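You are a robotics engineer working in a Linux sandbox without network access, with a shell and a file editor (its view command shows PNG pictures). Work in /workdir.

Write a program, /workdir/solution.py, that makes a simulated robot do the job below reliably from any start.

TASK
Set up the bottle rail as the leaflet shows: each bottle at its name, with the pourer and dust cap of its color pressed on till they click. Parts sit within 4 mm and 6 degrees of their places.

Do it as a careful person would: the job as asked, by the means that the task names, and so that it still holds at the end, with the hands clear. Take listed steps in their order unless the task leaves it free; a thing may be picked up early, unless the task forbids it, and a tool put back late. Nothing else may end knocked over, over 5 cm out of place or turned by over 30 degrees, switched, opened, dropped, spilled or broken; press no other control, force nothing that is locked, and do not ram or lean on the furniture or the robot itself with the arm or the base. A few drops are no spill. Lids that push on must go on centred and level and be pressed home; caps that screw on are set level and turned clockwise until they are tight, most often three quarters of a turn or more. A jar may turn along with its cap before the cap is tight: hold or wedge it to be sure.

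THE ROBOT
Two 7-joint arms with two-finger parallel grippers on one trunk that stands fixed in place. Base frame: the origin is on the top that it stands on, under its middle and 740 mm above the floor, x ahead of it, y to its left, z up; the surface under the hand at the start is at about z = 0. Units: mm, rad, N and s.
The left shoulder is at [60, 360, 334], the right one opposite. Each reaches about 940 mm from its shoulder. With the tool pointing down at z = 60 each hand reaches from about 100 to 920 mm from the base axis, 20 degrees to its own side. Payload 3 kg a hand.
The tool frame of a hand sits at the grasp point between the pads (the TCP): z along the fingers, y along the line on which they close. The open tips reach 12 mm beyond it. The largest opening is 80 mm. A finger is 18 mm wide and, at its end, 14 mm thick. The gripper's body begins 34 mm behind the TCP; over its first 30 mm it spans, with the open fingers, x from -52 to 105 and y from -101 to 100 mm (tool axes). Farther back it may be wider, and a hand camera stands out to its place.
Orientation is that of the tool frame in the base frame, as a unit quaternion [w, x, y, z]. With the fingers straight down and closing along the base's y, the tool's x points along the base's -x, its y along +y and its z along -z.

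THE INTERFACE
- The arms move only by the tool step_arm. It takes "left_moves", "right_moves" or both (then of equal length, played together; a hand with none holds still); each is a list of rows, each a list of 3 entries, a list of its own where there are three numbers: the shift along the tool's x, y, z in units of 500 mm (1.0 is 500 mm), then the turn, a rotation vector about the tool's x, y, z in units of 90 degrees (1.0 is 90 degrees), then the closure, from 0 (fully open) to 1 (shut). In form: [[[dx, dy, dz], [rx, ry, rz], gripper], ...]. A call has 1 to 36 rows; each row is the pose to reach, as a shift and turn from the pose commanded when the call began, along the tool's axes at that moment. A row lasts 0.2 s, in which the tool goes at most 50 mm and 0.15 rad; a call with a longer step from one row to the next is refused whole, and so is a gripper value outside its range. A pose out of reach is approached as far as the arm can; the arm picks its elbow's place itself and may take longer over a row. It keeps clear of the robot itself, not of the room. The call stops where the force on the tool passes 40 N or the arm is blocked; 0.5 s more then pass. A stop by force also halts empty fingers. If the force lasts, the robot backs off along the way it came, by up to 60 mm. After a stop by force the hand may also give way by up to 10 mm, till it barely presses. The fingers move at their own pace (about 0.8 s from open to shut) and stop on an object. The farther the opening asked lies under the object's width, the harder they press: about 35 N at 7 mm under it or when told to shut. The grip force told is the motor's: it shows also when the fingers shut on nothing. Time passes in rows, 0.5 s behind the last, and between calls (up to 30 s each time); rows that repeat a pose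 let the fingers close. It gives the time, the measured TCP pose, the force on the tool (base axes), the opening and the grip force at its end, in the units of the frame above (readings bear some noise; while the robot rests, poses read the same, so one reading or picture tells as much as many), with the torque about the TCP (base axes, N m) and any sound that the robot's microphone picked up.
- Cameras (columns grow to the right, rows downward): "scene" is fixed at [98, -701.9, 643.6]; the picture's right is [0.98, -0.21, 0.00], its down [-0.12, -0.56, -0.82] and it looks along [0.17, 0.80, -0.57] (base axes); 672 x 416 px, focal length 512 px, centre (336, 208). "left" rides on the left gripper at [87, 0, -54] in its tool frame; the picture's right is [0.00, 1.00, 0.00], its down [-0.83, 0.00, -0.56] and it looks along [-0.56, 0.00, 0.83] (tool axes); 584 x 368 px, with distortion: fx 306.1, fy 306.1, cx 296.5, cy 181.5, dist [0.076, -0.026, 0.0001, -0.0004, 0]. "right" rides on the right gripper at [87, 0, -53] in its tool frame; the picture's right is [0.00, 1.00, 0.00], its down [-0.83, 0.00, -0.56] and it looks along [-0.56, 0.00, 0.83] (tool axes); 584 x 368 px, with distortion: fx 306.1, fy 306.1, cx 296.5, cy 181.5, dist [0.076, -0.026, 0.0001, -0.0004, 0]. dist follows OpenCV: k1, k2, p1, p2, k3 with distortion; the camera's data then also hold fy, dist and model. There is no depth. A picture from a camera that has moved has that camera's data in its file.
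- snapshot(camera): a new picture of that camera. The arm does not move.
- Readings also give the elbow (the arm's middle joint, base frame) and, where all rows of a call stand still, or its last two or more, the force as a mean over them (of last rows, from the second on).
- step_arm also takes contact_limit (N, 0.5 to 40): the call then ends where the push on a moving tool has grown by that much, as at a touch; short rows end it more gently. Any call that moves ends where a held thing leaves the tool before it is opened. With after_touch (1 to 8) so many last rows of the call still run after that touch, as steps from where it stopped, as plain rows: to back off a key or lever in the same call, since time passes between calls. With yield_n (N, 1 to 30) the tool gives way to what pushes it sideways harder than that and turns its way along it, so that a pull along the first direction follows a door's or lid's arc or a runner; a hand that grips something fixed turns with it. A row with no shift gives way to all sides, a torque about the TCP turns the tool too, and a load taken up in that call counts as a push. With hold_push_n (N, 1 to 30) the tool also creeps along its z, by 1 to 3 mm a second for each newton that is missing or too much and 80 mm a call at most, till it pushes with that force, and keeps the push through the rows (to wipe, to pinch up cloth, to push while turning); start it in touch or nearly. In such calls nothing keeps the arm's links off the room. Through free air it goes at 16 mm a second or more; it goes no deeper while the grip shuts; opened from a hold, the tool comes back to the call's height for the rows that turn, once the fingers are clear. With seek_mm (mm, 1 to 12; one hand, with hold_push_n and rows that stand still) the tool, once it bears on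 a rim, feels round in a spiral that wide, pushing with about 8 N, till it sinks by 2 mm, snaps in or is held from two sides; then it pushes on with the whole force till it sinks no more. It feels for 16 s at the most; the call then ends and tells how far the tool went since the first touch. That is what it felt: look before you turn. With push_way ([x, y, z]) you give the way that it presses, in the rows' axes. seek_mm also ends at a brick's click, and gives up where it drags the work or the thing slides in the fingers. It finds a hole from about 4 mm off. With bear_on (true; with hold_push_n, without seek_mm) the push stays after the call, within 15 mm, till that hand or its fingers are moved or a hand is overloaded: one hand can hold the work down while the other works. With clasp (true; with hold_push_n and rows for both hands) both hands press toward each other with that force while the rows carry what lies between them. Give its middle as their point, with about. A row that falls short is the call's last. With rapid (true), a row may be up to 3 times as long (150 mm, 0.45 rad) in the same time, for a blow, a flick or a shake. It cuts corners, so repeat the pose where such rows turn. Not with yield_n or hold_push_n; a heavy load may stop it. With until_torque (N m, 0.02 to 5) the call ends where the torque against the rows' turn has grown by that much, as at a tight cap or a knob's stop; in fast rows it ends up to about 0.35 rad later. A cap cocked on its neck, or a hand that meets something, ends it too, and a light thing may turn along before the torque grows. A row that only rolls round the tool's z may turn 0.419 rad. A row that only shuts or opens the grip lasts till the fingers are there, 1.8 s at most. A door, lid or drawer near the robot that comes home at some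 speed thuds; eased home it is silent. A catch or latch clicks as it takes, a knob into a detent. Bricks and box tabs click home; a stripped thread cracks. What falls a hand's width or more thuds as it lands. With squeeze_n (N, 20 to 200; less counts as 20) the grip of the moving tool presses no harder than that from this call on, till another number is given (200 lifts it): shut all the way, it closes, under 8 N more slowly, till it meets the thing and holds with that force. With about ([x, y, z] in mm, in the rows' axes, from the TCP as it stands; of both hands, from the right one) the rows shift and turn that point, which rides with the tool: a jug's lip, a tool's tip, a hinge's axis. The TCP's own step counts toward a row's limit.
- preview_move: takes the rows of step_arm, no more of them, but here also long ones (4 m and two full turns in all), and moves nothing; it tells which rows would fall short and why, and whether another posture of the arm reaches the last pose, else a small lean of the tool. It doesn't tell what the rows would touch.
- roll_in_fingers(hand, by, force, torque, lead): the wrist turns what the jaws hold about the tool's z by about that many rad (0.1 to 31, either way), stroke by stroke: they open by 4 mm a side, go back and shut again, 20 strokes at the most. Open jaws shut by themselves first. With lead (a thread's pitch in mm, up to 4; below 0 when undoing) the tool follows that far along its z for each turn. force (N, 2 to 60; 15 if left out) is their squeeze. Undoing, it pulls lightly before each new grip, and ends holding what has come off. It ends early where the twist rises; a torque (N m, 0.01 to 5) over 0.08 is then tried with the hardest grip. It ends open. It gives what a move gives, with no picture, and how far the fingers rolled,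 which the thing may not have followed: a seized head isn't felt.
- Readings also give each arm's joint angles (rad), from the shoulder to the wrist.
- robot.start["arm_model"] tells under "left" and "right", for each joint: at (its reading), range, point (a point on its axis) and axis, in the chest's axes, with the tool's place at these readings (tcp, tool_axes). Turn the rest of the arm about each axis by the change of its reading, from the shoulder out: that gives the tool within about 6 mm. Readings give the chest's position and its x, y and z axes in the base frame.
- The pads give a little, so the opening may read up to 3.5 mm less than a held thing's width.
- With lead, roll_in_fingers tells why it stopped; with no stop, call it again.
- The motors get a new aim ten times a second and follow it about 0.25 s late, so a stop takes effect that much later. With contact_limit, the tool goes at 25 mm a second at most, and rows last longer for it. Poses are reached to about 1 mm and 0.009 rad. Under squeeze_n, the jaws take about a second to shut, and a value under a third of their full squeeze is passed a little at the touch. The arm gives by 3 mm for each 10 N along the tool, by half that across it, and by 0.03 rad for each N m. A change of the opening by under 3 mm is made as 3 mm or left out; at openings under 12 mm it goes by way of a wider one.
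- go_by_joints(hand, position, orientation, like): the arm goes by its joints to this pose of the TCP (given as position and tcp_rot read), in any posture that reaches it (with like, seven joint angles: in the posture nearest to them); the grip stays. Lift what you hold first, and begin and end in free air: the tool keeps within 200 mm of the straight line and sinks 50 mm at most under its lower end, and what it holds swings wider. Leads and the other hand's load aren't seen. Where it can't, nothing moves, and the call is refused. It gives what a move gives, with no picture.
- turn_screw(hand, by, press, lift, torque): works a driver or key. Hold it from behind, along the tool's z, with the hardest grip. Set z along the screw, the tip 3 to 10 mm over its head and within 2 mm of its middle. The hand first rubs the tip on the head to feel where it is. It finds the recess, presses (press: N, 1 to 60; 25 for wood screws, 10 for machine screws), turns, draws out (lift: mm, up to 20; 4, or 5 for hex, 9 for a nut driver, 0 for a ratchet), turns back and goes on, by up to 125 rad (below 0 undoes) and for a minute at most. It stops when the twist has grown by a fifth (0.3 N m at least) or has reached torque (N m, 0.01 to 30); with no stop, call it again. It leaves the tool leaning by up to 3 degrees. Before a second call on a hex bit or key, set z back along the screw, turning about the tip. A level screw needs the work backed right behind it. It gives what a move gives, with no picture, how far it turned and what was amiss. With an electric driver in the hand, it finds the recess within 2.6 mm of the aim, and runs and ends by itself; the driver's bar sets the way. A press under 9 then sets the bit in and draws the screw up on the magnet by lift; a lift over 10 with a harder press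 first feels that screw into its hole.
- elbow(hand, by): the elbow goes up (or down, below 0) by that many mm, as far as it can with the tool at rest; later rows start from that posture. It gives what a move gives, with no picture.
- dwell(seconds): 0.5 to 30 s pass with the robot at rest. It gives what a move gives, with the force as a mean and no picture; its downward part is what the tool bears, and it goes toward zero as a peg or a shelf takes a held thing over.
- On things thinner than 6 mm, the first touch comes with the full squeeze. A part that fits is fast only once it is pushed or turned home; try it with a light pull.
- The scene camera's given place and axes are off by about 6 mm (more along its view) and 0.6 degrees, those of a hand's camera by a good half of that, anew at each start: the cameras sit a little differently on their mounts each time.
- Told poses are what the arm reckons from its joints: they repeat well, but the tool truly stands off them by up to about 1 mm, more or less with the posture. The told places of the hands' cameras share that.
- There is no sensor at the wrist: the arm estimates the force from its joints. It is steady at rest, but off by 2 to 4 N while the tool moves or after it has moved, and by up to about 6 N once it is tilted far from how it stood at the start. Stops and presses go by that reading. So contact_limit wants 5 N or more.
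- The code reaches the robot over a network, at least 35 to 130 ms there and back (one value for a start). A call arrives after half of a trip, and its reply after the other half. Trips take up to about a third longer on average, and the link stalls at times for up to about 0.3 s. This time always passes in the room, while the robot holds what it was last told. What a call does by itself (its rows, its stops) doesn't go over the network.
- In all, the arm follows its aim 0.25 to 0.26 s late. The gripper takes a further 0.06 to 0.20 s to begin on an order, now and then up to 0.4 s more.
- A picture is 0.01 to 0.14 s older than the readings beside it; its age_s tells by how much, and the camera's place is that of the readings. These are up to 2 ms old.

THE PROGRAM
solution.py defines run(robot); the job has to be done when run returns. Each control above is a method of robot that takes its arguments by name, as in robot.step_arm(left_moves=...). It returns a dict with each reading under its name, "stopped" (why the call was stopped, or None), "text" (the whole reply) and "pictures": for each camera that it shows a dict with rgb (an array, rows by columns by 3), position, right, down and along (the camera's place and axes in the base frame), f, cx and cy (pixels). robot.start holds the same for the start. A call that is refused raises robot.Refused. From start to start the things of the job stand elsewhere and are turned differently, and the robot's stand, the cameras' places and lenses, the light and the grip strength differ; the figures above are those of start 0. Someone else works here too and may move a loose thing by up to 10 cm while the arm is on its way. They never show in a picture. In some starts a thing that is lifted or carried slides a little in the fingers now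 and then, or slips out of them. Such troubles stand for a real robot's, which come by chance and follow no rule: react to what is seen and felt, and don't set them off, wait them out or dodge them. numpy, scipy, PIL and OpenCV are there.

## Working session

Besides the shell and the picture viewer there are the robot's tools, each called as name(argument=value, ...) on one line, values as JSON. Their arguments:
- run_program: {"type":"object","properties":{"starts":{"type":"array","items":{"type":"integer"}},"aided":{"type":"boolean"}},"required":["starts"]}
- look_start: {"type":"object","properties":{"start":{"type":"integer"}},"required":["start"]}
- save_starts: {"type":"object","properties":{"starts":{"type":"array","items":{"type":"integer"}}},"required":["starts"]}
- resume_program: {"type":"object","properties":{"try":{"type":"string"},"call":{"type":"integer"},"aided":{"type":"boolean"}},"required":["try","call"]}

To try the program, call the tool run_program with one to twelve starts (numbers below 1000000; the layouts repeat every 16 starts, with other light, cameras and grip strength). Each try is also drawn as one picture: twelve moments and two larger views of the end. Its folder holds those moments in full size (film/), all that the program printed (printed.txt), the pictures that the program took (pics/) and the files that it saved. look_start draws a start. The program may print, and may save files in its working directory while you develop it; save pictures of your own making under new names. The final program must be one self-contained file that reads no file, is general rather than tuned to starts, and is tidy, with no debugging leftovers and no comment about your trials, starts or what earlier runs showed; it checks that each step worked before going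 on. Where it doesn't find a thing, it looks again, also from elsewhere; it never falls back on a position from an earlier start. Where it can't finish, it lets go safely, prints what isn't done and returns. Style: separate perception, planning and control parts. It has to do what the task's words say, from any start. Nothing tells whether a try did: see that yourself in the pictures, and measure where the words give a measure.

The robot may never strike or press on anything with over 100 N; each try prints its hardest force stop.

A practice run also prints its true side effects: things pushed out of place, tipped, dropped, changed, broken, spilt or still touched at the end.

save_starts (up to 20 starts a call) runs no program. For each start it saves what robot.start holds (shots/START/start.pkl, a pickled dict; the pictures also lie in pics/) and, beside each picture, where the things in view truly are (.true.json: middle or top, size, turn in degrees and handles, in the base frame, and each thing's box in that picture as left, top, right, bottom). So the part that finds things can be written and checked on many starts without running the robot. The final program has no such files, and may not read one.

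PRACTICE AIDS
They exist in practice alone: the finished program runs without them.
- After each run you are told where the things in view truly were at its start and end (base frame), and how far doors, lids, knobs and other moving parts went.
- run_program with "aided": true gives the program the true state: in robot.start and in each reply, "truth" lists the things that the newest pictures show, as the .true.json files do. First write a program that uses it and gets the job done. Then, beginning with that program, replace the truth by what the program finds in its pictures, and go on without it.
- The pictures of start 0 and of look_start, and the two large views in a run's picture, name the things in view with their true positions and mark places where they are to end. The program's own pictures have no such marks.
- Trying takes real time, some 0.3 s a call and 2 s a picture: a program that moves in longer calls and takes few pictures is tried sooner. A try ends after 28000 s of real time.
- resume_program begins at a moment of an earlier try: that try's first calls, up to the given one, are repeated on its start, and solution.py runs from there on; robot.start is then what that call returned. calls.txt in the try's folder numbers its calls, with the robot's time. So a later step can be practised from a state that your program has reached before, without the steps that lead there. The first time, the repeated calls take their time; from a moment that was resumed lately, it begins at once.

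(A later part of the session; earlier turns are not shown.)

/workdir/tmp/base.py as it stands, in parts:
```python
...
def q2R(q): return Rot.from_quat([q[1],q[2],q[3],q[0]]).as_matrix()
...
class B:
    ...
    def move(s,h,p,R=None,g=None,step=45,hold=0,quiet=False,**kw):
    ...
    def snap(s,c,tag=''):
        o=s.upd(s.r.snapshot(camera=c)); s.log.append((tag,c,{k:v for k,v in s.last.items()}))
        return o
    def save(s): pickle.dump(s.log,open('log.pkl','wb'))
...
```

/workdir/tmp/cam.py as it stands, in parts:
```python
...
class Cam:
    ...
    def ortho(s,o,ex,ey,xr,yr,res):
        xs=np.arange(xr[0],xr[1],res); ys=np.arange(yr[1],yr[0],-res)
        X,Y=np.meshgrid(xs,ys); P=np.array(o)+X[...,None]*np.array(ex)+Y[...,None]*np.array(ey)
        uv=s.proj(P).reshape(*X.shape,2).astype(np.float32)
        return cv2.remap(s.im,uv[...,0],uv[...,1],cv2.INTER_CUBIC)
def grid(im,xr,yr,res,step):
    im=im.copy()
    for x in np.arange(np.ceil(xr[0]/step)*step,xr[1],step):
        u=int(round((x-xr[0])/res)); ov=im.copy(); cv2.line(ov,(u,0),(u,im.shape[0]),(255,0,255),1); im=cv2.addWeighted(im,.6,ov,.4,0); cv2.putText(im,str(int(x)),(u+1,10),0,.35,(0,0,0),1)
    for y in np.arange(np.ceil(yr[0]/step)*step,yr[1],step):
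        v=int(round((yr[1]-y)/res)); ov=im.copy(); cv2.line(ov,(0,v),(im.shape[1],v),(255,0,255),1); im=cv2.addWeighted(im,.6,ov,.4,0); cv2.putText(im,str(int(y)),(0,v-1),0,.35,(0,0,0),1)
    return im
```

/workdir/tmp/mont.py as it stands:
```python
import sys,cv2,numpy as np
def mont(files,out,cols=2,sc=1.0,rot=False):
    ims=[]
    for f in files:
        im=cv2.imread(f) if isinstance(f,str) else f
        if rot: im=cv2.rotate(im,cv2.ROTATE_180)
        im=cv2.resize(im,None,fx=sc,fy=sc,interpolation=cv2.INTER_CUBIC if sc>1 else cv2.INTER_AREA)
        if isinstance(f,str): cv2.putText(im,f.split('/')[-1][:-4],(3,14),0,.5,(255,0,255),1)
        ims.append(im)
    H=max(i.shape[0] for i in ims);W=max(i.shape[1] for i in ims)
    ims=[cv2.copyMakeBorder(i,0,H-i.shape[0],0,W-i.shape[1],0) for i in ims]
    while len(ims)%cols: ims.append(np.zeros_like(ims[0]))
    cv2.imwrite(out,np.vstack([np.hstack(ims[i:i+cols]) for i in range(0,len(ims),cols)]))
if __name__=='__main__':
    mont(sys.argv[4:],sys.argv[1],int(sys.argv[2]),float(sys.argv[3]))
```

View /workdir/tmp/m.png

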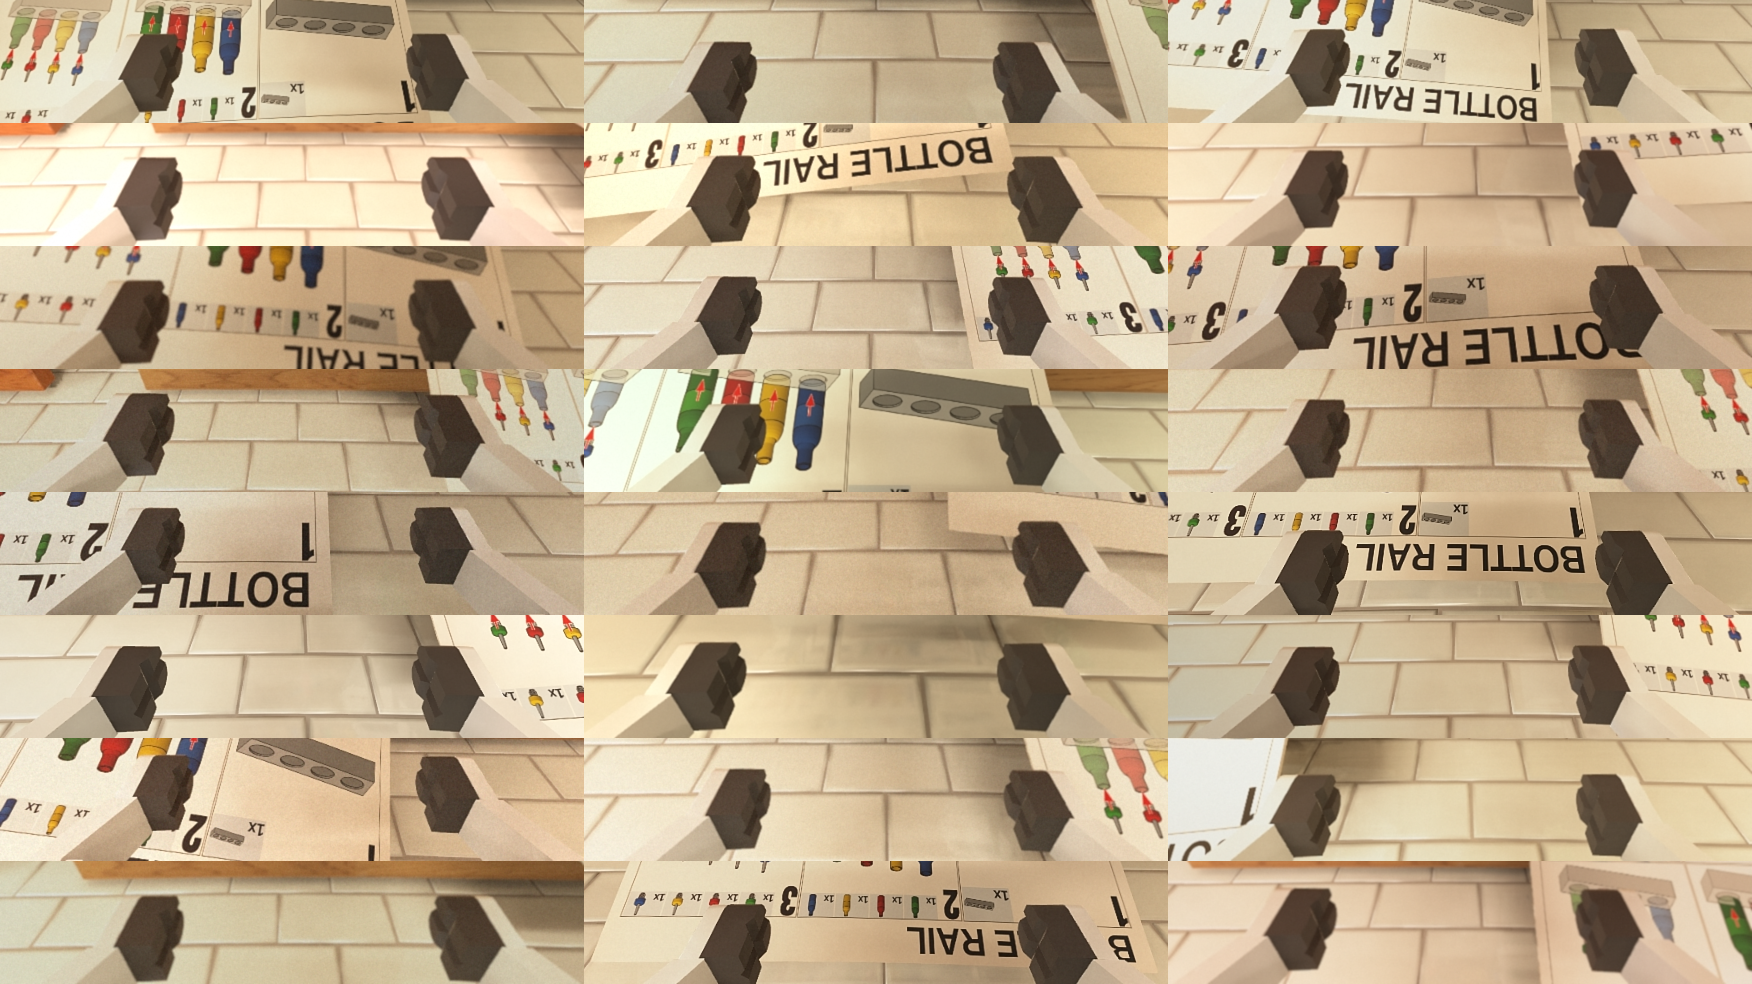

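```bash
cd /workdir; cat > tmp/f.py <<'E'
from cam import *
from mont import mont
ims=[]
for i in (1,2,5,8,10,14):
    c=Cam(f'shots/{i}/pics/000_scene')
    xr=(-1000,1000);yr=(-250,1000)
    ims.append(grid(c.ortho([0,0,0],[0,-1,0],[1,0,0],xr,yr,3.2),xr,yr,3.2,100))
mont(ims,'tmp/m.png',3,1)
E
python3 tmp/f.py
```

```text
(no output)
```

View /workdir/tmp/m.png

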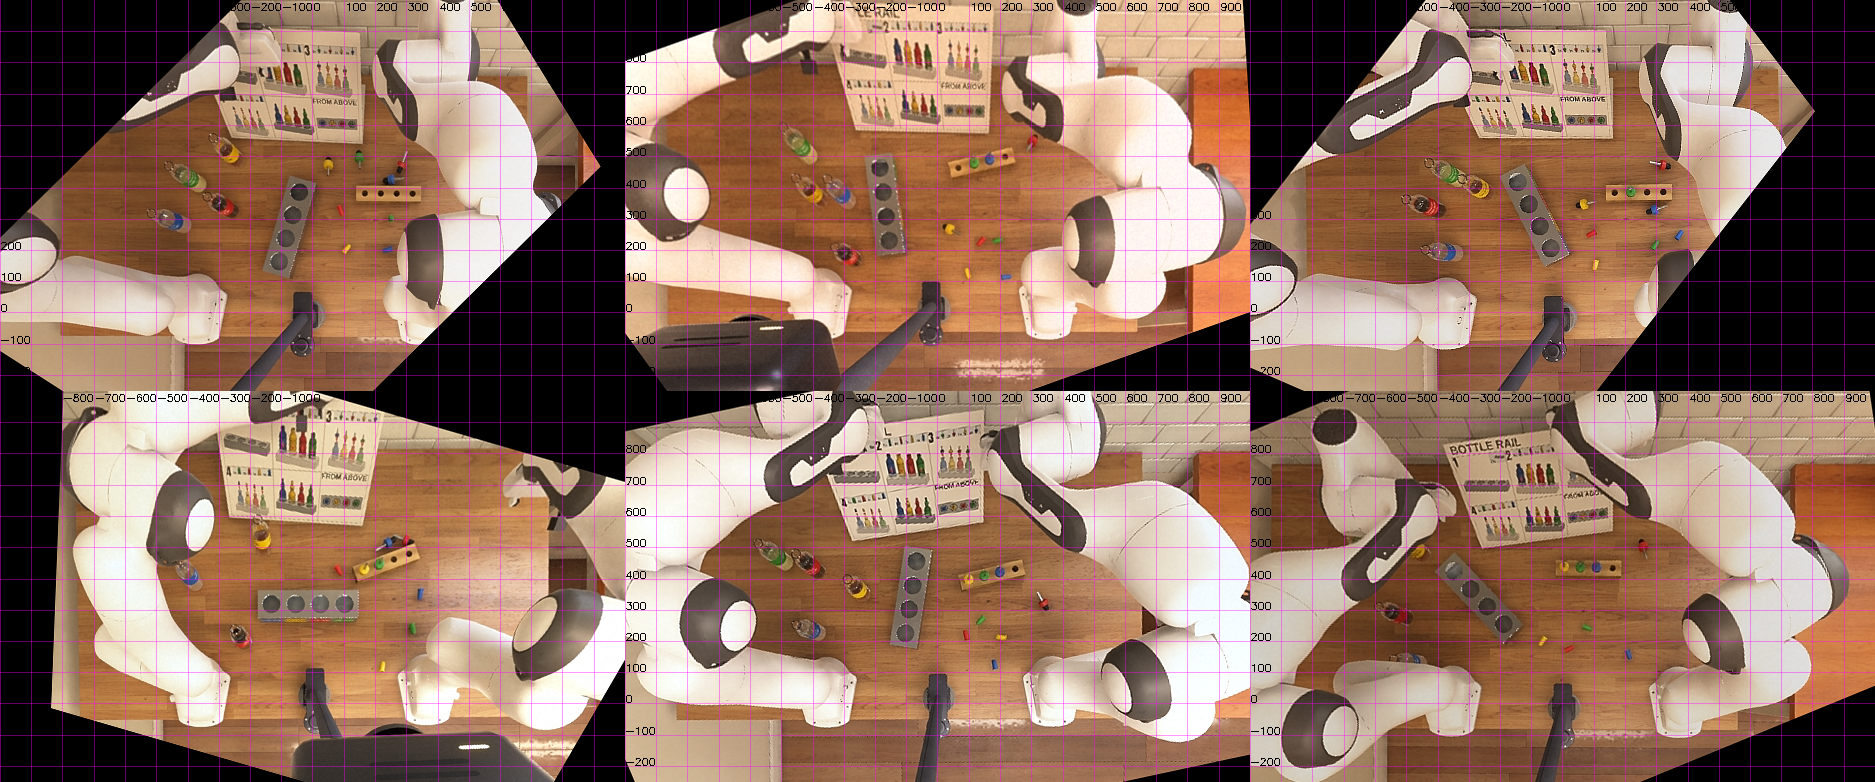

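```bash
mkdir -p /workdir/src; cd /workdir; cat > src/p1_common.py <<'E'
"""Sets up the bottle rail: the bottles into their wells, then the pourers, then the dust caps.

The file has four parts:
  shapes      the known sizes of the things, and the record of where they are
  perception  finds and measures the things in the pictures of the hand cameras
  planning    kinematics, clearances, and the choice of grasps and paths
  control     moves the arms, checks each step and runs the job

Units are mm, rad, N and s; places are in the base frame unless said otherwise.
"""
from dataclasses import dataclass, field, replace

import cv2
import numpy as np
from scipy.ndimage import map_coordinates
from scipy.optimize import least_squares
from scipy.spatial import cKDTree
from scipy.spatial.transform import Rotation

# ======================================================================================
# Shapes
# ======================================================================================

COLOURS = ("blue", "yellow", "red", "green")
UP = np.array([0.0, 0.0, 1.0])

RAIL_SIZE = (304.0, 84.0, 50.0)
WELL_OFFSETS = (-111.0, -37.0, 37.0, 111.0)
WELL_RADIUS = 27.5
WELL_FLOOR = 8.0
BLOCK_SIZE = (204.0, 48.0, 28.0)
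#SHAPES#


def unit(vector):
    return vector / np.linalg.norm(vector, axis=-1, keepdims=True)


def turn_y(angle):
    c, s = np.cos(angle), np.sin(angle)
    zero, one = np.zeros_like(c), np.ones_like(c)
    return np.stack([c, zero, s, zero, one, zero, -s, zero, c], -1).reshape(np.shape(c) + (3, 3))


def turn_z(angle):
    c, s = np.cos(angle), np.sin(angle)
    zero, one = np.zeros_like(c), np.ones_like(c)
    return np.stack([c, -s, zero, s, c, zero, zero, zero, one], -1).reshape(np.shape(c) + (3, 3))


def turn_by(rotation_vector):
    return Rotation.from_rotvec(rotation_vector).as_matrix()


def turn_between(a, b):
    """The least rotation that takes the direction a to the direction b."""
    normal = np.cross(a, b)
    sine = np.linalg.norm(normal)
    return np.eye(3) if sine < 1e-9 else turn_by(normal / sine * np.arctan2(sine, a @ b))


def angle_between(a, b):
    return float(np.arccos(np.clip(a @ b, -1.0, 1.0)))


def direction(azimuth, elevation=0.0):
    flat = np.cos(elevation)
    return np.array([flat * np.cos(azimuth), flat * np.sin(azimuth), np.sin(elevation)])


def across(axis):
    """Two unit vectors that are square to the axis and to each other."""
    first = unit(np.cross(axis, UP if abs(axis[2]) < 0.9 else [1.0, 0.0, 0.0]))
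    return first, np.cross(axis, first)


@dataclass(frozen=True)
class Pose:
    position: np.ndarray
    rotation: np.ndarray

    def shifted(self, shift):
        return Pose(self.position + shift, self.rotation)

    def to_base(self, points):
        return np.asarray(points, float) @ self.rotation.T + self.position

    def to_local(self, points):
        return (np.asarray(points, float) - self.position) @ self.rotation

    def towards(self, other, share):
        """The pose that share of the straight way to the other one."""
        turn = Rotation.from_matrix(self.rotation.T @ other.rotation).as_rotvec()
        return Pose(self.position + share * (other.position - self.position),
                    self.rotation @ turn_by(share * turn))

    def gap(self, other):
        """Distance and angle to the other pose."""
        return (float(np.linalg.norm(other.position - self.position)),
                float(Rotation.from_matrix(self.rotation.T @ other.rotation).magnitude()))


def tool_rotation(azimuth, lean=0.0):
    """The tool pointing down, then leant to point along the azimuth.

    The camera rides on the side opposite the azimuth: low for a lean above 0, high below 0.
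    """
    return turn_z(azimuth) @ turn_y(np.pi - np.asarray(lean, float))
E
cat > src/kin.py <<'E'
class Kinematics:
    """Forward and inverse kinematics of one arm, and the balls that enclose its links."""

    # Link, centre in the link's axes (y towards the robot's middle), radius.
    LINK_BALLS = (
        (0, 0, 62, 0, 62), (0, 0, -62, 0, 62), (0, 0, 0, -70, 80),
        (1, 0, 0, 70, 72), (1, 0, 0, 140, 60),
        (2, 0, 0, 205, 60), (2, 45, 0, 265, 66), (2, 82, 52, 316, 58), (2, 82, -52, 316, 58),
        (3, -45, 0, 50, 66), (3, -82, 0, 110, 58),
        (4, 0, 5, -225, 55), (4, 0, 40, -165, 45), (4, 0, 72, -110, 40), (4, 0, 82, -55, 44),
        (4, 0, 80, 0, 52),
        (5, 0, 0, 0, 54), (5, -44, 0, 0, 52), (5, -88, 0, -40, 50), (5, -88, 0, 15, 48),
        (6, 0, 0, -130, 52), (6, 0, 55, -130, 42), (6, 0, -55, -130, 42),
        (6, 0, 0, -66, 42), (6, 0, 42, -64, 36), (6, 0, -42, -64, 36), (6, 0, 78, -64, 36),
        (6, 0, -78, -64, 36), (6, 55, 0, -76, 20), (6, 91, 0, -55, 23), (6, -40, 0, -52, 26),
        (6, 0, 42, -10, 27), (6, 0, -42, -10, 27), (6, 0, 0, -10, 24),
    )
    HAND_BALLS = 11

    def __init__(self, model, chest):
        points, axes = np.array(model["point"]), unit(np.array(model["axis"]))
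        points = np.vstack([points, model["tcp"]])
        for joint, angle in enumerate(model["at"]):
            undo = turn_by(-angle * axes[joint])
            points[joint + 1:] = (points[joint + 1:] - points[joint]) @ undo.T + points[joint]
            axes[joint + 1:] = axes[joint + 1:] @ undo.T
        self.signs = np.sign(axes.sum(axis=1))
        self.limits = np.array(model["range"])
        self.shoulder = points[0] + chest
        in_plane = np.array([1.0, 0.0, 1.0])
        self.upper = (points[3] - points[0]) * in_plane
        self.fore = (points[4] - points[3]) * in_plane
        self.wrist_offset, _, self.tool_length = points[7] - points[4]

        balls = np.array(self.LINK_BALLS, float)
        self.ball_links = balls[:, 0].astype(int)
        self.ball_centres = balls[:, 1:4] * [1.0, -np.sign(self.shoulder[1]), 1.0]
        self.ball_radii = balls[:, 4]
        first, second = np.meshgrid(self.ball_links, self.ball_links, indexing="ij")
        in_hand = np.arange(len(balls)) >= len(balls) - self.HAND_BALLS
        on_forearm = (first == 4) & (self.ball_centres[:, 2:] < -100)
        self.ball_pairs = np.nonzero(((first <= 1) & (second >= 5))
                                     | (((first <= 3) | on_forearm) & in_hand))

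    def links(self, joints):
        """Rotations (n, 7, 3, 3) and origins (n, 7, 3) of the links; the last is the tool."""
        angles = np.atleast_2d(joints) * self.signs
        rotations, rotation = [], np.eye(3)
        for joint in range(7):
            rotation = rotation @ (turn_y if joint % 2 else turn_z)(angles[:, joint])
            rotations.append(rotation)
        shoulder = np.broadcast_to(self.shoulder, (len(angles), 3))
        elbow = shoulder + rotations[2] @ self.upper
        wrist = elbow + rotations[3] @ self.fore
        tcp = wrist + rotations[5] @ [self.wrist_offset, 0.0, self.tool_length]
        return np.stack(rotations, 1), np.stack([shoulder] * 3 + [elbow, wrist, wrist, tcp], 1)

    def pose(self, joints):
        rotations, origins = self.links(joints)
        return Pose(origins[0, 6], rotations[0, 6])

    def balls(self, joints):
        rotations, origins = self.links(joints)
        return origins[:, self.ball_links] + np.einsum(
            "nbij,bj->nbi", rotations[:, self.ball_links], self.ball_centres)

    def self_clearance(self, balls):
        first, second = self.ball_pairs
        gaps = np.linalg.norm(balls[:, first] - balls[:, second], axis=-1)
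        return (gaps - self.ball_radii[first] - self.ball_radii[second]).min(axis=1)

    def limit_margin(self, joints):
        return np.minimum(joints - self.limits[:, 0], self.limits[:, 1] - joints).min(axis=-1)

    def postures(self, pose, last_joint=None):
        """Joint angles (n, 7) within the limits that reach the pose, over the last joint's range."""
        if last_joint is None:
            last_joint = np.arange(*self.limits[6], 0.08)
        q7 = np.tile(last_joint * self.signs[6], 4)
        wrist_side = np.repeat([1.0, 1.0, -1.0, -1.0], len(last_joint))
        shoulder_side = np.repeat([1.0, -1.0, 1.0, -1.0], len(last_joint))
        link6 = pose.rotation @ turn_z(-q7)
        reach = pose.position - link6 @ [self.wrist_offset, 0.0, self.tool_length] - self.shoulder
        upper, fore = np.linalg.norm(self.upper), np.linalg.norm(self.fore)
        with np.errstate(invalid="ignore"):
            q4 = (np.arccos(((reach ** 2).sum(1) - upper ** 2 - fore ** 2) / (2 * upper * fore))
                  + np.arctan2(self.upper[0], self.upper[2]) - np.arctan2(self.fore[0], self.fore[2]))
            in4 = turn_y(-q4) @ self.upper + self.fore
            in6 = np.einsum("nji,nj->ni", link6, reach)
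            q6 = (wrist_side * np.arccos(in4[:, 2] / np.hypot(in6[:, 0], in6[:, 2]))
                  - np.arctan2(in6[:, 0], in6[:, 2]))
            in5 = np.einsum("nij,nj->ni", turn_y(q6), in6)
            q5 = np.arctan2(in4[:, 1], in4[:, 0]) - np.arctan2(in5[:, 1], in5[:, 0])
            link3 = link6 @ turn_y(-q6) @ turn_z(-q5) @ turn_y(-q4)
            q2 = shoulder_side * np.arccos(np.clip(link3[:, 2, 2], -1.0, 1.0))
            q1 = np.arctan2(shoulder_side * link3[:, 1, 2], shoulder_side * link3[:, 0, 2])
            q3 = np.arctan2(shoulder_side * link3[:, 2, 1], -shoulder_side * link3[:, 2, 0])
            joints = np.stack([q1, q2, q3, q4, q5, q6, q7], 1) * self.signs
            middle = self.limits.mean(axis=1)
            joints = (joints - middle + np.pi) % (2 * np.pi) - np.pi + middle
            return joints[self.limit_margin(joints) > 0]

    def follow(self, joints, poses):
        """Postures (n, m, 7) that go from n postures through m near poses with the least motion."""
        joints, track = np.array(joints, float, ndmin=2), []
        for pose in poses:
            for _ in range(3):
                rotations, origins = self.links(joints)
                axes = np.stack([rotations[:, j, :, 1 if j % 2 else 2] for j in range(7)], 1)
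                axes *= self.signs[:, None]
                levers = (origins[:, 6:] - origins) / 300.0
                jacobian = np.concatenate([np.cross(axes, levers), axes], -1)
                rest = pose.rotation @ rotations[:, 6].transpose(0, 2, 1)
                error = np.c_[(pose.position - origins[:, 6]) / 300.0,
                              Rotation.from_matrix(rest).as_rotvec()]
                damped = jacobian.transpose(0, 2, 1) @ jacobian + 1e-3 * np.eye(6)
                step = (jacobian @ np.linalg.solve(damped, error[..., None]))[..., 0]
                joints = joints + np.clip(step, -0.5, 0.5)
            missed = np.linalg.norm(self.links(joints)[1][:, 6] - pose.position, axis=1) > 2.0
            track.append(np.where(missed[:, None], 9.0, joints))
        return np.stack(track, 1)
E
cat > tmp/g.py <<'E'
import pickle,time
exec(open('src/p1_common.py').read()); exec(open('src/kin.py').read())
np.set_printoptions(precision=3,suppress=True,linewidth=150)
from base import q2R
s=pickle.load(open('shots/0/start.pkl','rb'))
for h in ('left','right'):
    k=Kinematics(s['arm_model'][h],np.array(s['chest position'])); q=np.array(s[h+'_joint angles']); P=k.pose(q)
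    print(k.signs,k.upper,k.fore,k.wrist_offset,k.tool_length,P.position-s[h+'_position'],np.abs(P.rotation-q2R(s[h+'_tcp_rot'])).max())
    t=time.time(); Q=k.postures(P); print(time.time()-t,len(Q),max(k.pose(x).gap(P)[0] for x in Q),max(k.pose(x).gap(P)[1] for x in Q),np.abs(Q-q).sum(1).min())
    print(k.self_clearance(k.balls(q)))
k=Kinematics(s['arm_model']['left'],np.array(s['chest position']))
for q in ([0.913,-1.517,-0.538,3.033,-0.536,1.618,0.59],[0.998,-1.009,-0.799,3.025,-0.747,1.093,0.199],[-0.042,-1.723,0.595,3.032,0.599,1.82,-1.054]):
    print(k.pose(q).position,k.self_clearance(k.balls(q)))
k=Kinematics(s['arm_model']['right'],np.array(s['chest position']))
print(k.follow([-0.489,-0.356,0.607,2.691,0.665,0.97,0.855],[k.pose([-0.489,-0.356,0.607,2.691,0.665,0.97,0.855]).shifted([0,0,-z]) for z in (50,100,150,200)]),'\n [-0.426, 0.401, 0.564, 2.679, 0.553, 0.241, 0.785]')
print(tool_rotation(0.),tool_rotation(0.,.5)[:,2])
E
python3 tmp/g.py
```

```text
[-1.  1. -1.  1. -1.  1. -1.] [ 82.582  -0.    316.013] [-82.4     0.    384.015] -87.94804950609091 206.93227019485232 [ 0.166 -0.029  0.   ] 0.0011374826048004528
0.0006525516510009766 44 5.422516559388814e-13 1.6693020222325655e-15 0.5033173602627736
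[171.879]
[1. 1. 1. 1. 1. 1. 1.] [ 82.539   0.    316.013] [-82.442  -0.    383.965] -87.97697674819894 207.04137682209807 [ 0.119 -0.303  0.589] 0.00145742805383069
0.0005116462707519531 44 5.62721137192265e-13 2.163343255923751e-15 0.16418972618095734
[178.932]
[240.232 306.537 300.184] [-1.635]
[307.259 266.683 220.793] [63.158]
[181.436 245.561 304.22 ] [-0.341]
[[[-0.503 -0.204  0.654  2.723  0.68   0.79   0.822]
  [-0.521 -0.013  0.685  2.732  0.659  0.594  0.805]
  [-0.519  0.203  0.671  2.721  0.582  0.397  0.816]
  [-0.476  0.412  0.598  2.686  0.491  0.23   0.832]]] 
 [-0.426, 0.401, 0.564, 2.679, 0.553, 0.241, 0.785]
[[-1.  0.  0.]
 [ 0.  1.  0.]
 [-0.  0. -1.]] [ 0.479  0.    -0.878]
```

```bash
cd /workdir; cat > src/obst.py <<'E'
class Obstacles:
    """What the arm has to keep off: balls that cover the things, the table and two walls."""

    BACK_WALL, LEFT_WALL = 750.0, 790.0
    # Corners of the boxes that enclose the hand's body, in the tool's axes.
    HAND_BOXES = (
        ((-21, -103, -100), (21, 103, -34)), ((-32, -45, -108), (32, 45, -72)),
        ((-53, -18, -76), (-21, 18, -36)), ((21, -6, -98), (80, 6, -58)),
        ((72, -17, -75), (111, 17, -34)),
    )

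    def __init__(self, balls):
        self.balls = np.vstack(balls)

    def with_balls(self, *balls):
        return Obstacles((self.balls,) + balls)

    def room_clearance(self, points, radii=0.0):
        room = np.minimum(points[..., 2], np.minimum(self.BACK_WALL - points[..., 0],
                                                     self.LEFT_WALL - points[..., 1]))
        return (room - radii).min(axis=-1)

    def ball_clearance(self, centres, radii):
        """The least gap (n) between n sets of balls (n, b, 3) and the obstacles."""
        flat = centres.reshape(-1, 3)
        gaps = np.full(len(flat), np.inf)
        for radius in np.unique(np.ceil(self.balls[:, 3] / 4)):
            group = self.balls[np.ceil(self.balls[:, 3] / 4) == radius]
            distance, nearest = cKDTree(group[:, :3]).query(flat)
            gaps = np.minimum(gaps, distance - group[nearest, 3])
        return (gaps.reshape(centres.shape[:-1]) - radii).min(axis=-1)

    def box_clearance(self, pose, boxes):
        """The least gap between boxes in the tool's axes and the obstacles."""
        boxes = np.array(boxes, float)
        near = self.balls[np.linalg.norm(self.balls[:, :3] - pose.position, axis=1) < 260]
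        if not len(near):
            return 100.0
        local = pose.to_local(near[:, :3])[:, None]
        beyond = np.maximum(boxes[:, 0] - local, local - boxes[:, 1])
        gaps = np.linalg.norm(np.maximum(beyond, 0), axis=-1) + np.minimum(beyond.max(axis=-1), 0)
        return float((gaps - near[:, 3:]).min())

    def body_clearance(self, pose):
        corners = np.concatenate([box_corners(box) for box in self.HAND_BOXES])
        return min(self.box_clearance(pose, self.HAND_BOXES),
                   float(self.room_clearance(pose.to_base(corners))))


def box_corners(box):
    return np.stack(np.meshgrid(*np.transpose(box)), -1).reshape(-1, 3)


def finger_boxes(opening):
    half = opening / 2
    one = [((-9, half, -8), (9, half + 15, 12)), ((-11, half + 5, -34), (11, half + 26, -8))]
    return one + [((x0, -y1, z0), (x1, -y0, z1)) for (x0, y0, z0), (x1, y1, z1) in one]
E
cat tmp/base.py src/p1_common.py src/kin.py src/obst.py > solution.py; cat >> solution.py <<'E'
def camera_pose(target,dist,az,el):
    az,el=np.radians(az),np.radians(el)
    R=tool_rotation(az,np.radians(56)-el)
    return Pose(np.array(target)-direction(az,-el)*dist-R@[87,0,-54],R)
def run(robot):
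    b=B(robot)
    K={h:Kinematics(robot.start['arm_model'][h],np.array(robot.start['chest position'])) for h in ('left','right')}
    def go(h,P):
        k=K[h]; Q=k.postures(P); q0=np.array(b.last[h+'_joint angles'])
        c=np.linalg.norm(Q-q0,axis=1)*.3+np.abs(Q[:,2])*.5+3*np.maximum(0,.4-k.limit_margin(Q))+np.maximum(0,40-k.self_clearance(k.balls(Q)))/20
        q=Q[c.argmin()]; o=b.joints(h,P.position,P.rotation,q); print('   like',np.round(np.array(o[h+'_joint angles'])-q,2))
    rows={}
    for h in K:
        p,R=b.pose(h); b.move(h,[p[0]-30,p[1],420],R)
    go('left',Pose(np.array([330.,560,440]),tool_rotation(.5)))
    for v in (((300,-300,0),470,0,88),((310,0,0),470,0,88),((540,-110,0),520,15,72)):
        go('right',camera_pose(*v)); b.snap('right')
    go('right',Pose(np.array([330.,-560,440]),tool_rotation(-.5)))
    for v in (((310,480,0),560,0,88),((310,230,0),560,0,88),((540,290,0),560,-10,74)):
        go('left',camera_pose(*v)); b.snap('left')
    b.log.append(('start','',robot.start))
    b.save()
E
```

```text
(no output)
```

run_program(starts=[36,37], aided=true)

```text
start 36: the program ran to its end; ended at 18 s after 16 calls; force stops 0; side effects: none; picture: runs/009_start36/film.png
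truly, at the start (base frame, mm): bottle rail middle [316.0, 69.0, 25.0], turned 164.0 degrees; small light rum bottle middle [213.0, 424.0, 78.0], turned 83.0 degrees; small gold rum bottle middle [381.0, 268.0, 78.0], turned -7.0 degrees; small dark rum bottle middle [191.0, 275.0, 78.0], turned 51.0 degrees; small lime juice bottle middle [464.0, 400.0, 78.0], turned 144.0 degrees; blue pourer middle [495.0, -230.0, 42.0], turned -66.0 degrees; blue dust cap middle [267.0, -294.0, 8.0], turned 1.0 degrees; yellow pourer middle [347.0, -133.0, 19.0], turned 99.0 degrees; yellow dust cap middle [89.0, -93.0, 8.0], turned -125.0 degrees; red pourer middle [292.0, -353.0, 19.0], turned -177.0 degrees; red dust cap middle [266.0, -159.0, 8.0], turned 173.0 degrees; green pourer middle [475.0, -184.0, 42.0], turned -66.0 degrees; green dust cap middle [241.0, -235.0, 8.0], turned 12.0 degrees; leaflet middle [631.0, 203.0, 133.0], turned -89.0 degrees; drying block middle [485.0, -207.0, 14.0], turned -66.0 degrees
truly, at the end (base frame, mm): bottle rail middle [316.0, 69.0, 25.0], turned 164.0 degrees; small light rum bottle middle [213.0, 424.0, 78.0], turned 83.0 degrees; small gold rum bottle middle [381.0, 268.0, 78.0], turned -7.0 degrees; small dark rum bottle middle [191.0, 275.0, 78.0], turned 51.0 degrees; small lime juice bottle middle [464.0, 400.0, 78.0], turned 144.0 degrees; blue pourer middle [495.0, -230.0, 42.0], turned -66.0 degrees; blue dust cap middle [267.0, -294.0, 8.0], turned 1.0 degrees; yellow pourer middle [347.0, -133.0, 19.0], turned 99.0 degrees; yellow dust cap middle [89.0, -93.0, 8.0], turned -125.0 degrees; red pourer middle [292.0, -353.0, 19.0], turned -177.0 degrees; red dust cap middle [266.0, -159.0, 8.0], turned 173.0 degrees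; green pourer middle [475.0, -184.0, 42.0], turned -66.0 degrees; green dust cap middle [241.0, -235.0, 8.0], turned 12.0 degrees; leaflet middle [631.0, 203.0, 133.0], turned -89.0 degrees
mv l [574.1 101.  420. ] err [ 0.   0.3 -0.2] [-0.    -0.002 -0.   ]  F [0.6, 0.9, -2.4] w 79.9 0.1 t 1.2
mv r [ 476.8 -396.3  420. ] err [-0.5  0.5  0.6] [ 0.    -0.004  0.   ]  F [0.5, -0.3, 1.0] w 79.9 0.0 t 2.5
gj l [330. 560. 440.] err [-0.4  0.1  0.1] [-0.628, -0.716, -0.009, 2.447, -0.002, 1.408, -0.136] None 5.1
   like [-0.01 -0.    0.01  0.    0.01 -0.   -0.01]
gj r [ 328.8 -300.   377.8] err [-0.6  0.  -0.3] [0.056, -0.51, 0.084, 2.419, 0.105, 1.785, 0.113] None 6.5
   like [-0. -0.  0.  0.  0. -0.  0.]
gj r [338.8   0.  377.8] err [-0.1 -1.2  0.4] [0.468, -0.072, 0.267, 2.016, 0.382, 1.625, 0.667] None 8.9
   like [-0.05 -0.01  0.04  0.    0.   -0.   -0.01]
gj r [ 451.2 -133.8  418.7] err [0.1 0.4 0.1] [0.248, -0.166, 0.23, 1.988, 0.091, 1.59, 0.197] None 11.2
   like [ 0.03  0.   -0.02 -0.   -0.01  0.    0.  ]
gj r [ 330. -560.  440.] err [-0.7  0.2  0.3] [-0.628, -0.712, -0.009, 2.443, -0.003, 1.414, -0.131] None 13.5
   like [-0.01  0.    0.   -0.    0.01  0.   -0.  ]
gj l [335.6 480.  467.8] err [0.4 0.3 0.1] [-0.218, -0.454, -0.054, 2.149, -0.178, 1.981, -0.288] None 15.1
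   like [-0. -0.  0.  0. -0. -0. -0.]
gj l [335.6 230.  467.8] err [-0.5 -0.1 -0.6] [0.367, -0.443, -0.042, 2.145, 0.164, 1.969, 0.353] None 16.8
   like [ 0.01  0.   -0.    0.   -0.   -0.    0.  ]
gj l [453.  305.3 460.1] err [ 0.5  0.5 -0.3] [0.07, -0.3, 0.061, 2.021, 0.007, 1.735, -0.047] None 18.2
   like [-0.  0. -0. -0.  0.  0.  0.]

start 37: the program ran to its end; ended at 18 s after 16 calls; force stops 0; side effects: none; picture: runs/009_start37/film.png
truly, at the start (base frame, mm): bottle rail middle [315.0, 66.0, 25.0], turned 26.0 degrees; small light rum bottle middle [207.0, 328.0, 78.0], turned 69.0 degrees; small gold rum bottle middle [396.0, 226.0, 78.0], turned -23.0 degrees; small dark rum bottle middle [343.0, 378.0, 78.0], turned 157.0 degrees; small lime juice bottle middle [440.0, 315.0, 78.0], turned 166.0 degrees; blue pourer middle [334.0, -305.0, 19.0], turned 79.0 degrees; blue dust cap middle [254.0, -375.0, 8.0], turned -35.0 degrees; yellow pourer middle [354.0, -86.0, 19.0], turned 72.0 degrees; yellow dust cap middle [163.0, -110.0, 8.0], turned 166.0 degrees; red pourer middle [473.0, -318.0, 19.0], turned -72.0 degrees; red dust cap middle [261.0, -99.0, 8.0], turned 114.0 degrees; green pourer middle [385.0, -225.0, 42.0], turned -90.0 degrees; green dust cap middle [224.0, -299.0, 8.0], turned -33.0 degrees; leaflet middle [661.0, 37.0, 133.0], turned -91.0 degrees; drying block middle [385.0, -250.0, 14.0], turned -90.0 degrees
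truly, at the end (base frame, mm): bottle rail middle [315.0, 66.0, 25.0], turned 26.0 degrees; small light rum bottle middle [207.0, 328.0, 78.0], turned 69.0 degrees; small gold rum bottle middle [396.0, 226.0, 78.0], turned -23.0 degrees; small dark rum bottle middle [343.0, 378.0, 78.0], turned 157.0 degrees; small lime juice bottle middle [440.0, 315.0, 78.0], turned 166.0 degrees; blue pourer middle [334.0, -305.0, 19.0], turned 79.0 degrees; blue dust cap middle [254.0, -375.0, 8.0], turned -35.0 degrees; yellow pourer middle [354.0, -86.0, 19.0], turned 72.0 degrees; yellow dust cap middle [163.0, -110.0, 8.0], turned 166.0 degrees; red pourer middle [473.0, -318.0, 19.0], turned -72.0 degrees; red dust cap middle [261.0, -99.0, 8.0], turned 114.0 degrees; green pourer middle [385.0, -225.0, 42.0], turned -90.0 degrees; green dust cap middle [224.0, -299.0, 8.0], turned -33.0 degrees
mv l [657.4 107.5 420. ] err [-0.6 -0.3 -0.1] [ 0.    -0.002  0.   ]  F [0.6, 0.6, -0.6] w 80.0 0.1 t 1.4
mv r [ 514.2 -341.   420. ] err [-0.2  0.3 -0.2] [ 0.    -0.002  0.   ]  F [0.8, -0.9, -1.3] w 80.0 0.0 t 2.3
gj l [330. 560. 440.] err [-1.  -0.2 -0.1] [-0.627, -0.717, -0.01, 2.447, -0.002, 1.407, -0.14] None 4.7
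   like [-0.01 -0.    0.    0.    0.01 -0.   -0.01]
gj r [ 328.8 -300.   377.8] err [-0.4  0.6  0.2] [0.066, -0.51, 0.077, 2.419, 0.103, 1.787, 0.113] None 6.1
   like [ 0.01 -0.   -0.    0.   -0.    0.    0.  ]
gj r [338.8   0.  377.8] err [-0.5 -1.4  0.4] [0.478, -0.072, 0.258, 2.016, 0.379, 1.625, 0.672] None 8.5
   like [-0.05 -0.01  0.04  0.    0.    0.   -0.  ]
gj r [ 451.2 -133.8  418.7] err [ 0.1  0.4 -0.7] [0.23, -0.166, 0.246, 1.99, 0.096, 1.588, 0.19] None 10.7
   like [ 0.01  0.   -0.   -0.   -0.   -0.   -0.  ]
gj r [ 330. -560.  440.] err [-0.2  0.5 -0.1] [-0.632, -0.716, -0.003, 2.447, -0.003, 1.408, -0.131] None 13.0
   like [-0.01 -0.    0.01  0.    0.01 -0.   -0.  ]
gj l [335.6 480.  467.8] err [ 0.5 -0.6  0. ] [-0.216, -0.454, -0.056, 2.149, -0.176, 1.983, -0.286] None 14.6
   like [ 0. -0. -0.  0.  0. -0.  0.]
gj l [335.6 230.  467.8] err [-0.3 -0.1 -0.2] [0.361, -0.445, -0.037, 2.145, 0.164, 1.967, 0.354] None 16.3
   like [ 0. -0.  0.  0. -0. -0.  0.]
gj l [453.  305.3 460.1] err [ 0.1  0.3 -0.1] [0.07, -0.3, 0.063, 2.023, 0.005, 1.735, -0.051] None 17.7
   like [ 0.  0. -0. -0.  0.  0. -0.]
```

```bash
cd /workdir; ls runs; python3 tmp/mont.py tmp/m.png 3 1 $(ls runs/008*/pics/*.png | grep -v /000_)
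```

```text
002_start0
003_start0
004_start0
005_start16
006_start16
007_start32
009_start36
009_start37ls: cannot access 'runs/008*/pics/*.png': No such file or directory
Traceback (most recent call last):
  File "/workdir/tmp/mont.py", line 15, in <module>
    mont(sys.argv[4:],sys.argv[1],int(sys.argv[2]),float(sys.argv[3]))
    ~~~~^^^^^^^^^^^^^^^^^^^^^^^^^^^^^^^^^^^^^^^^^^^^^^^^^^^^^^^^^^^^^^
  File "/workdir/tmp/mont.py", line 10, in mont
    H=max(i.shape[0] for i in ims);W=max(i.shape[1] for i in ims)
ValueError: max() iterable argument is empty
```

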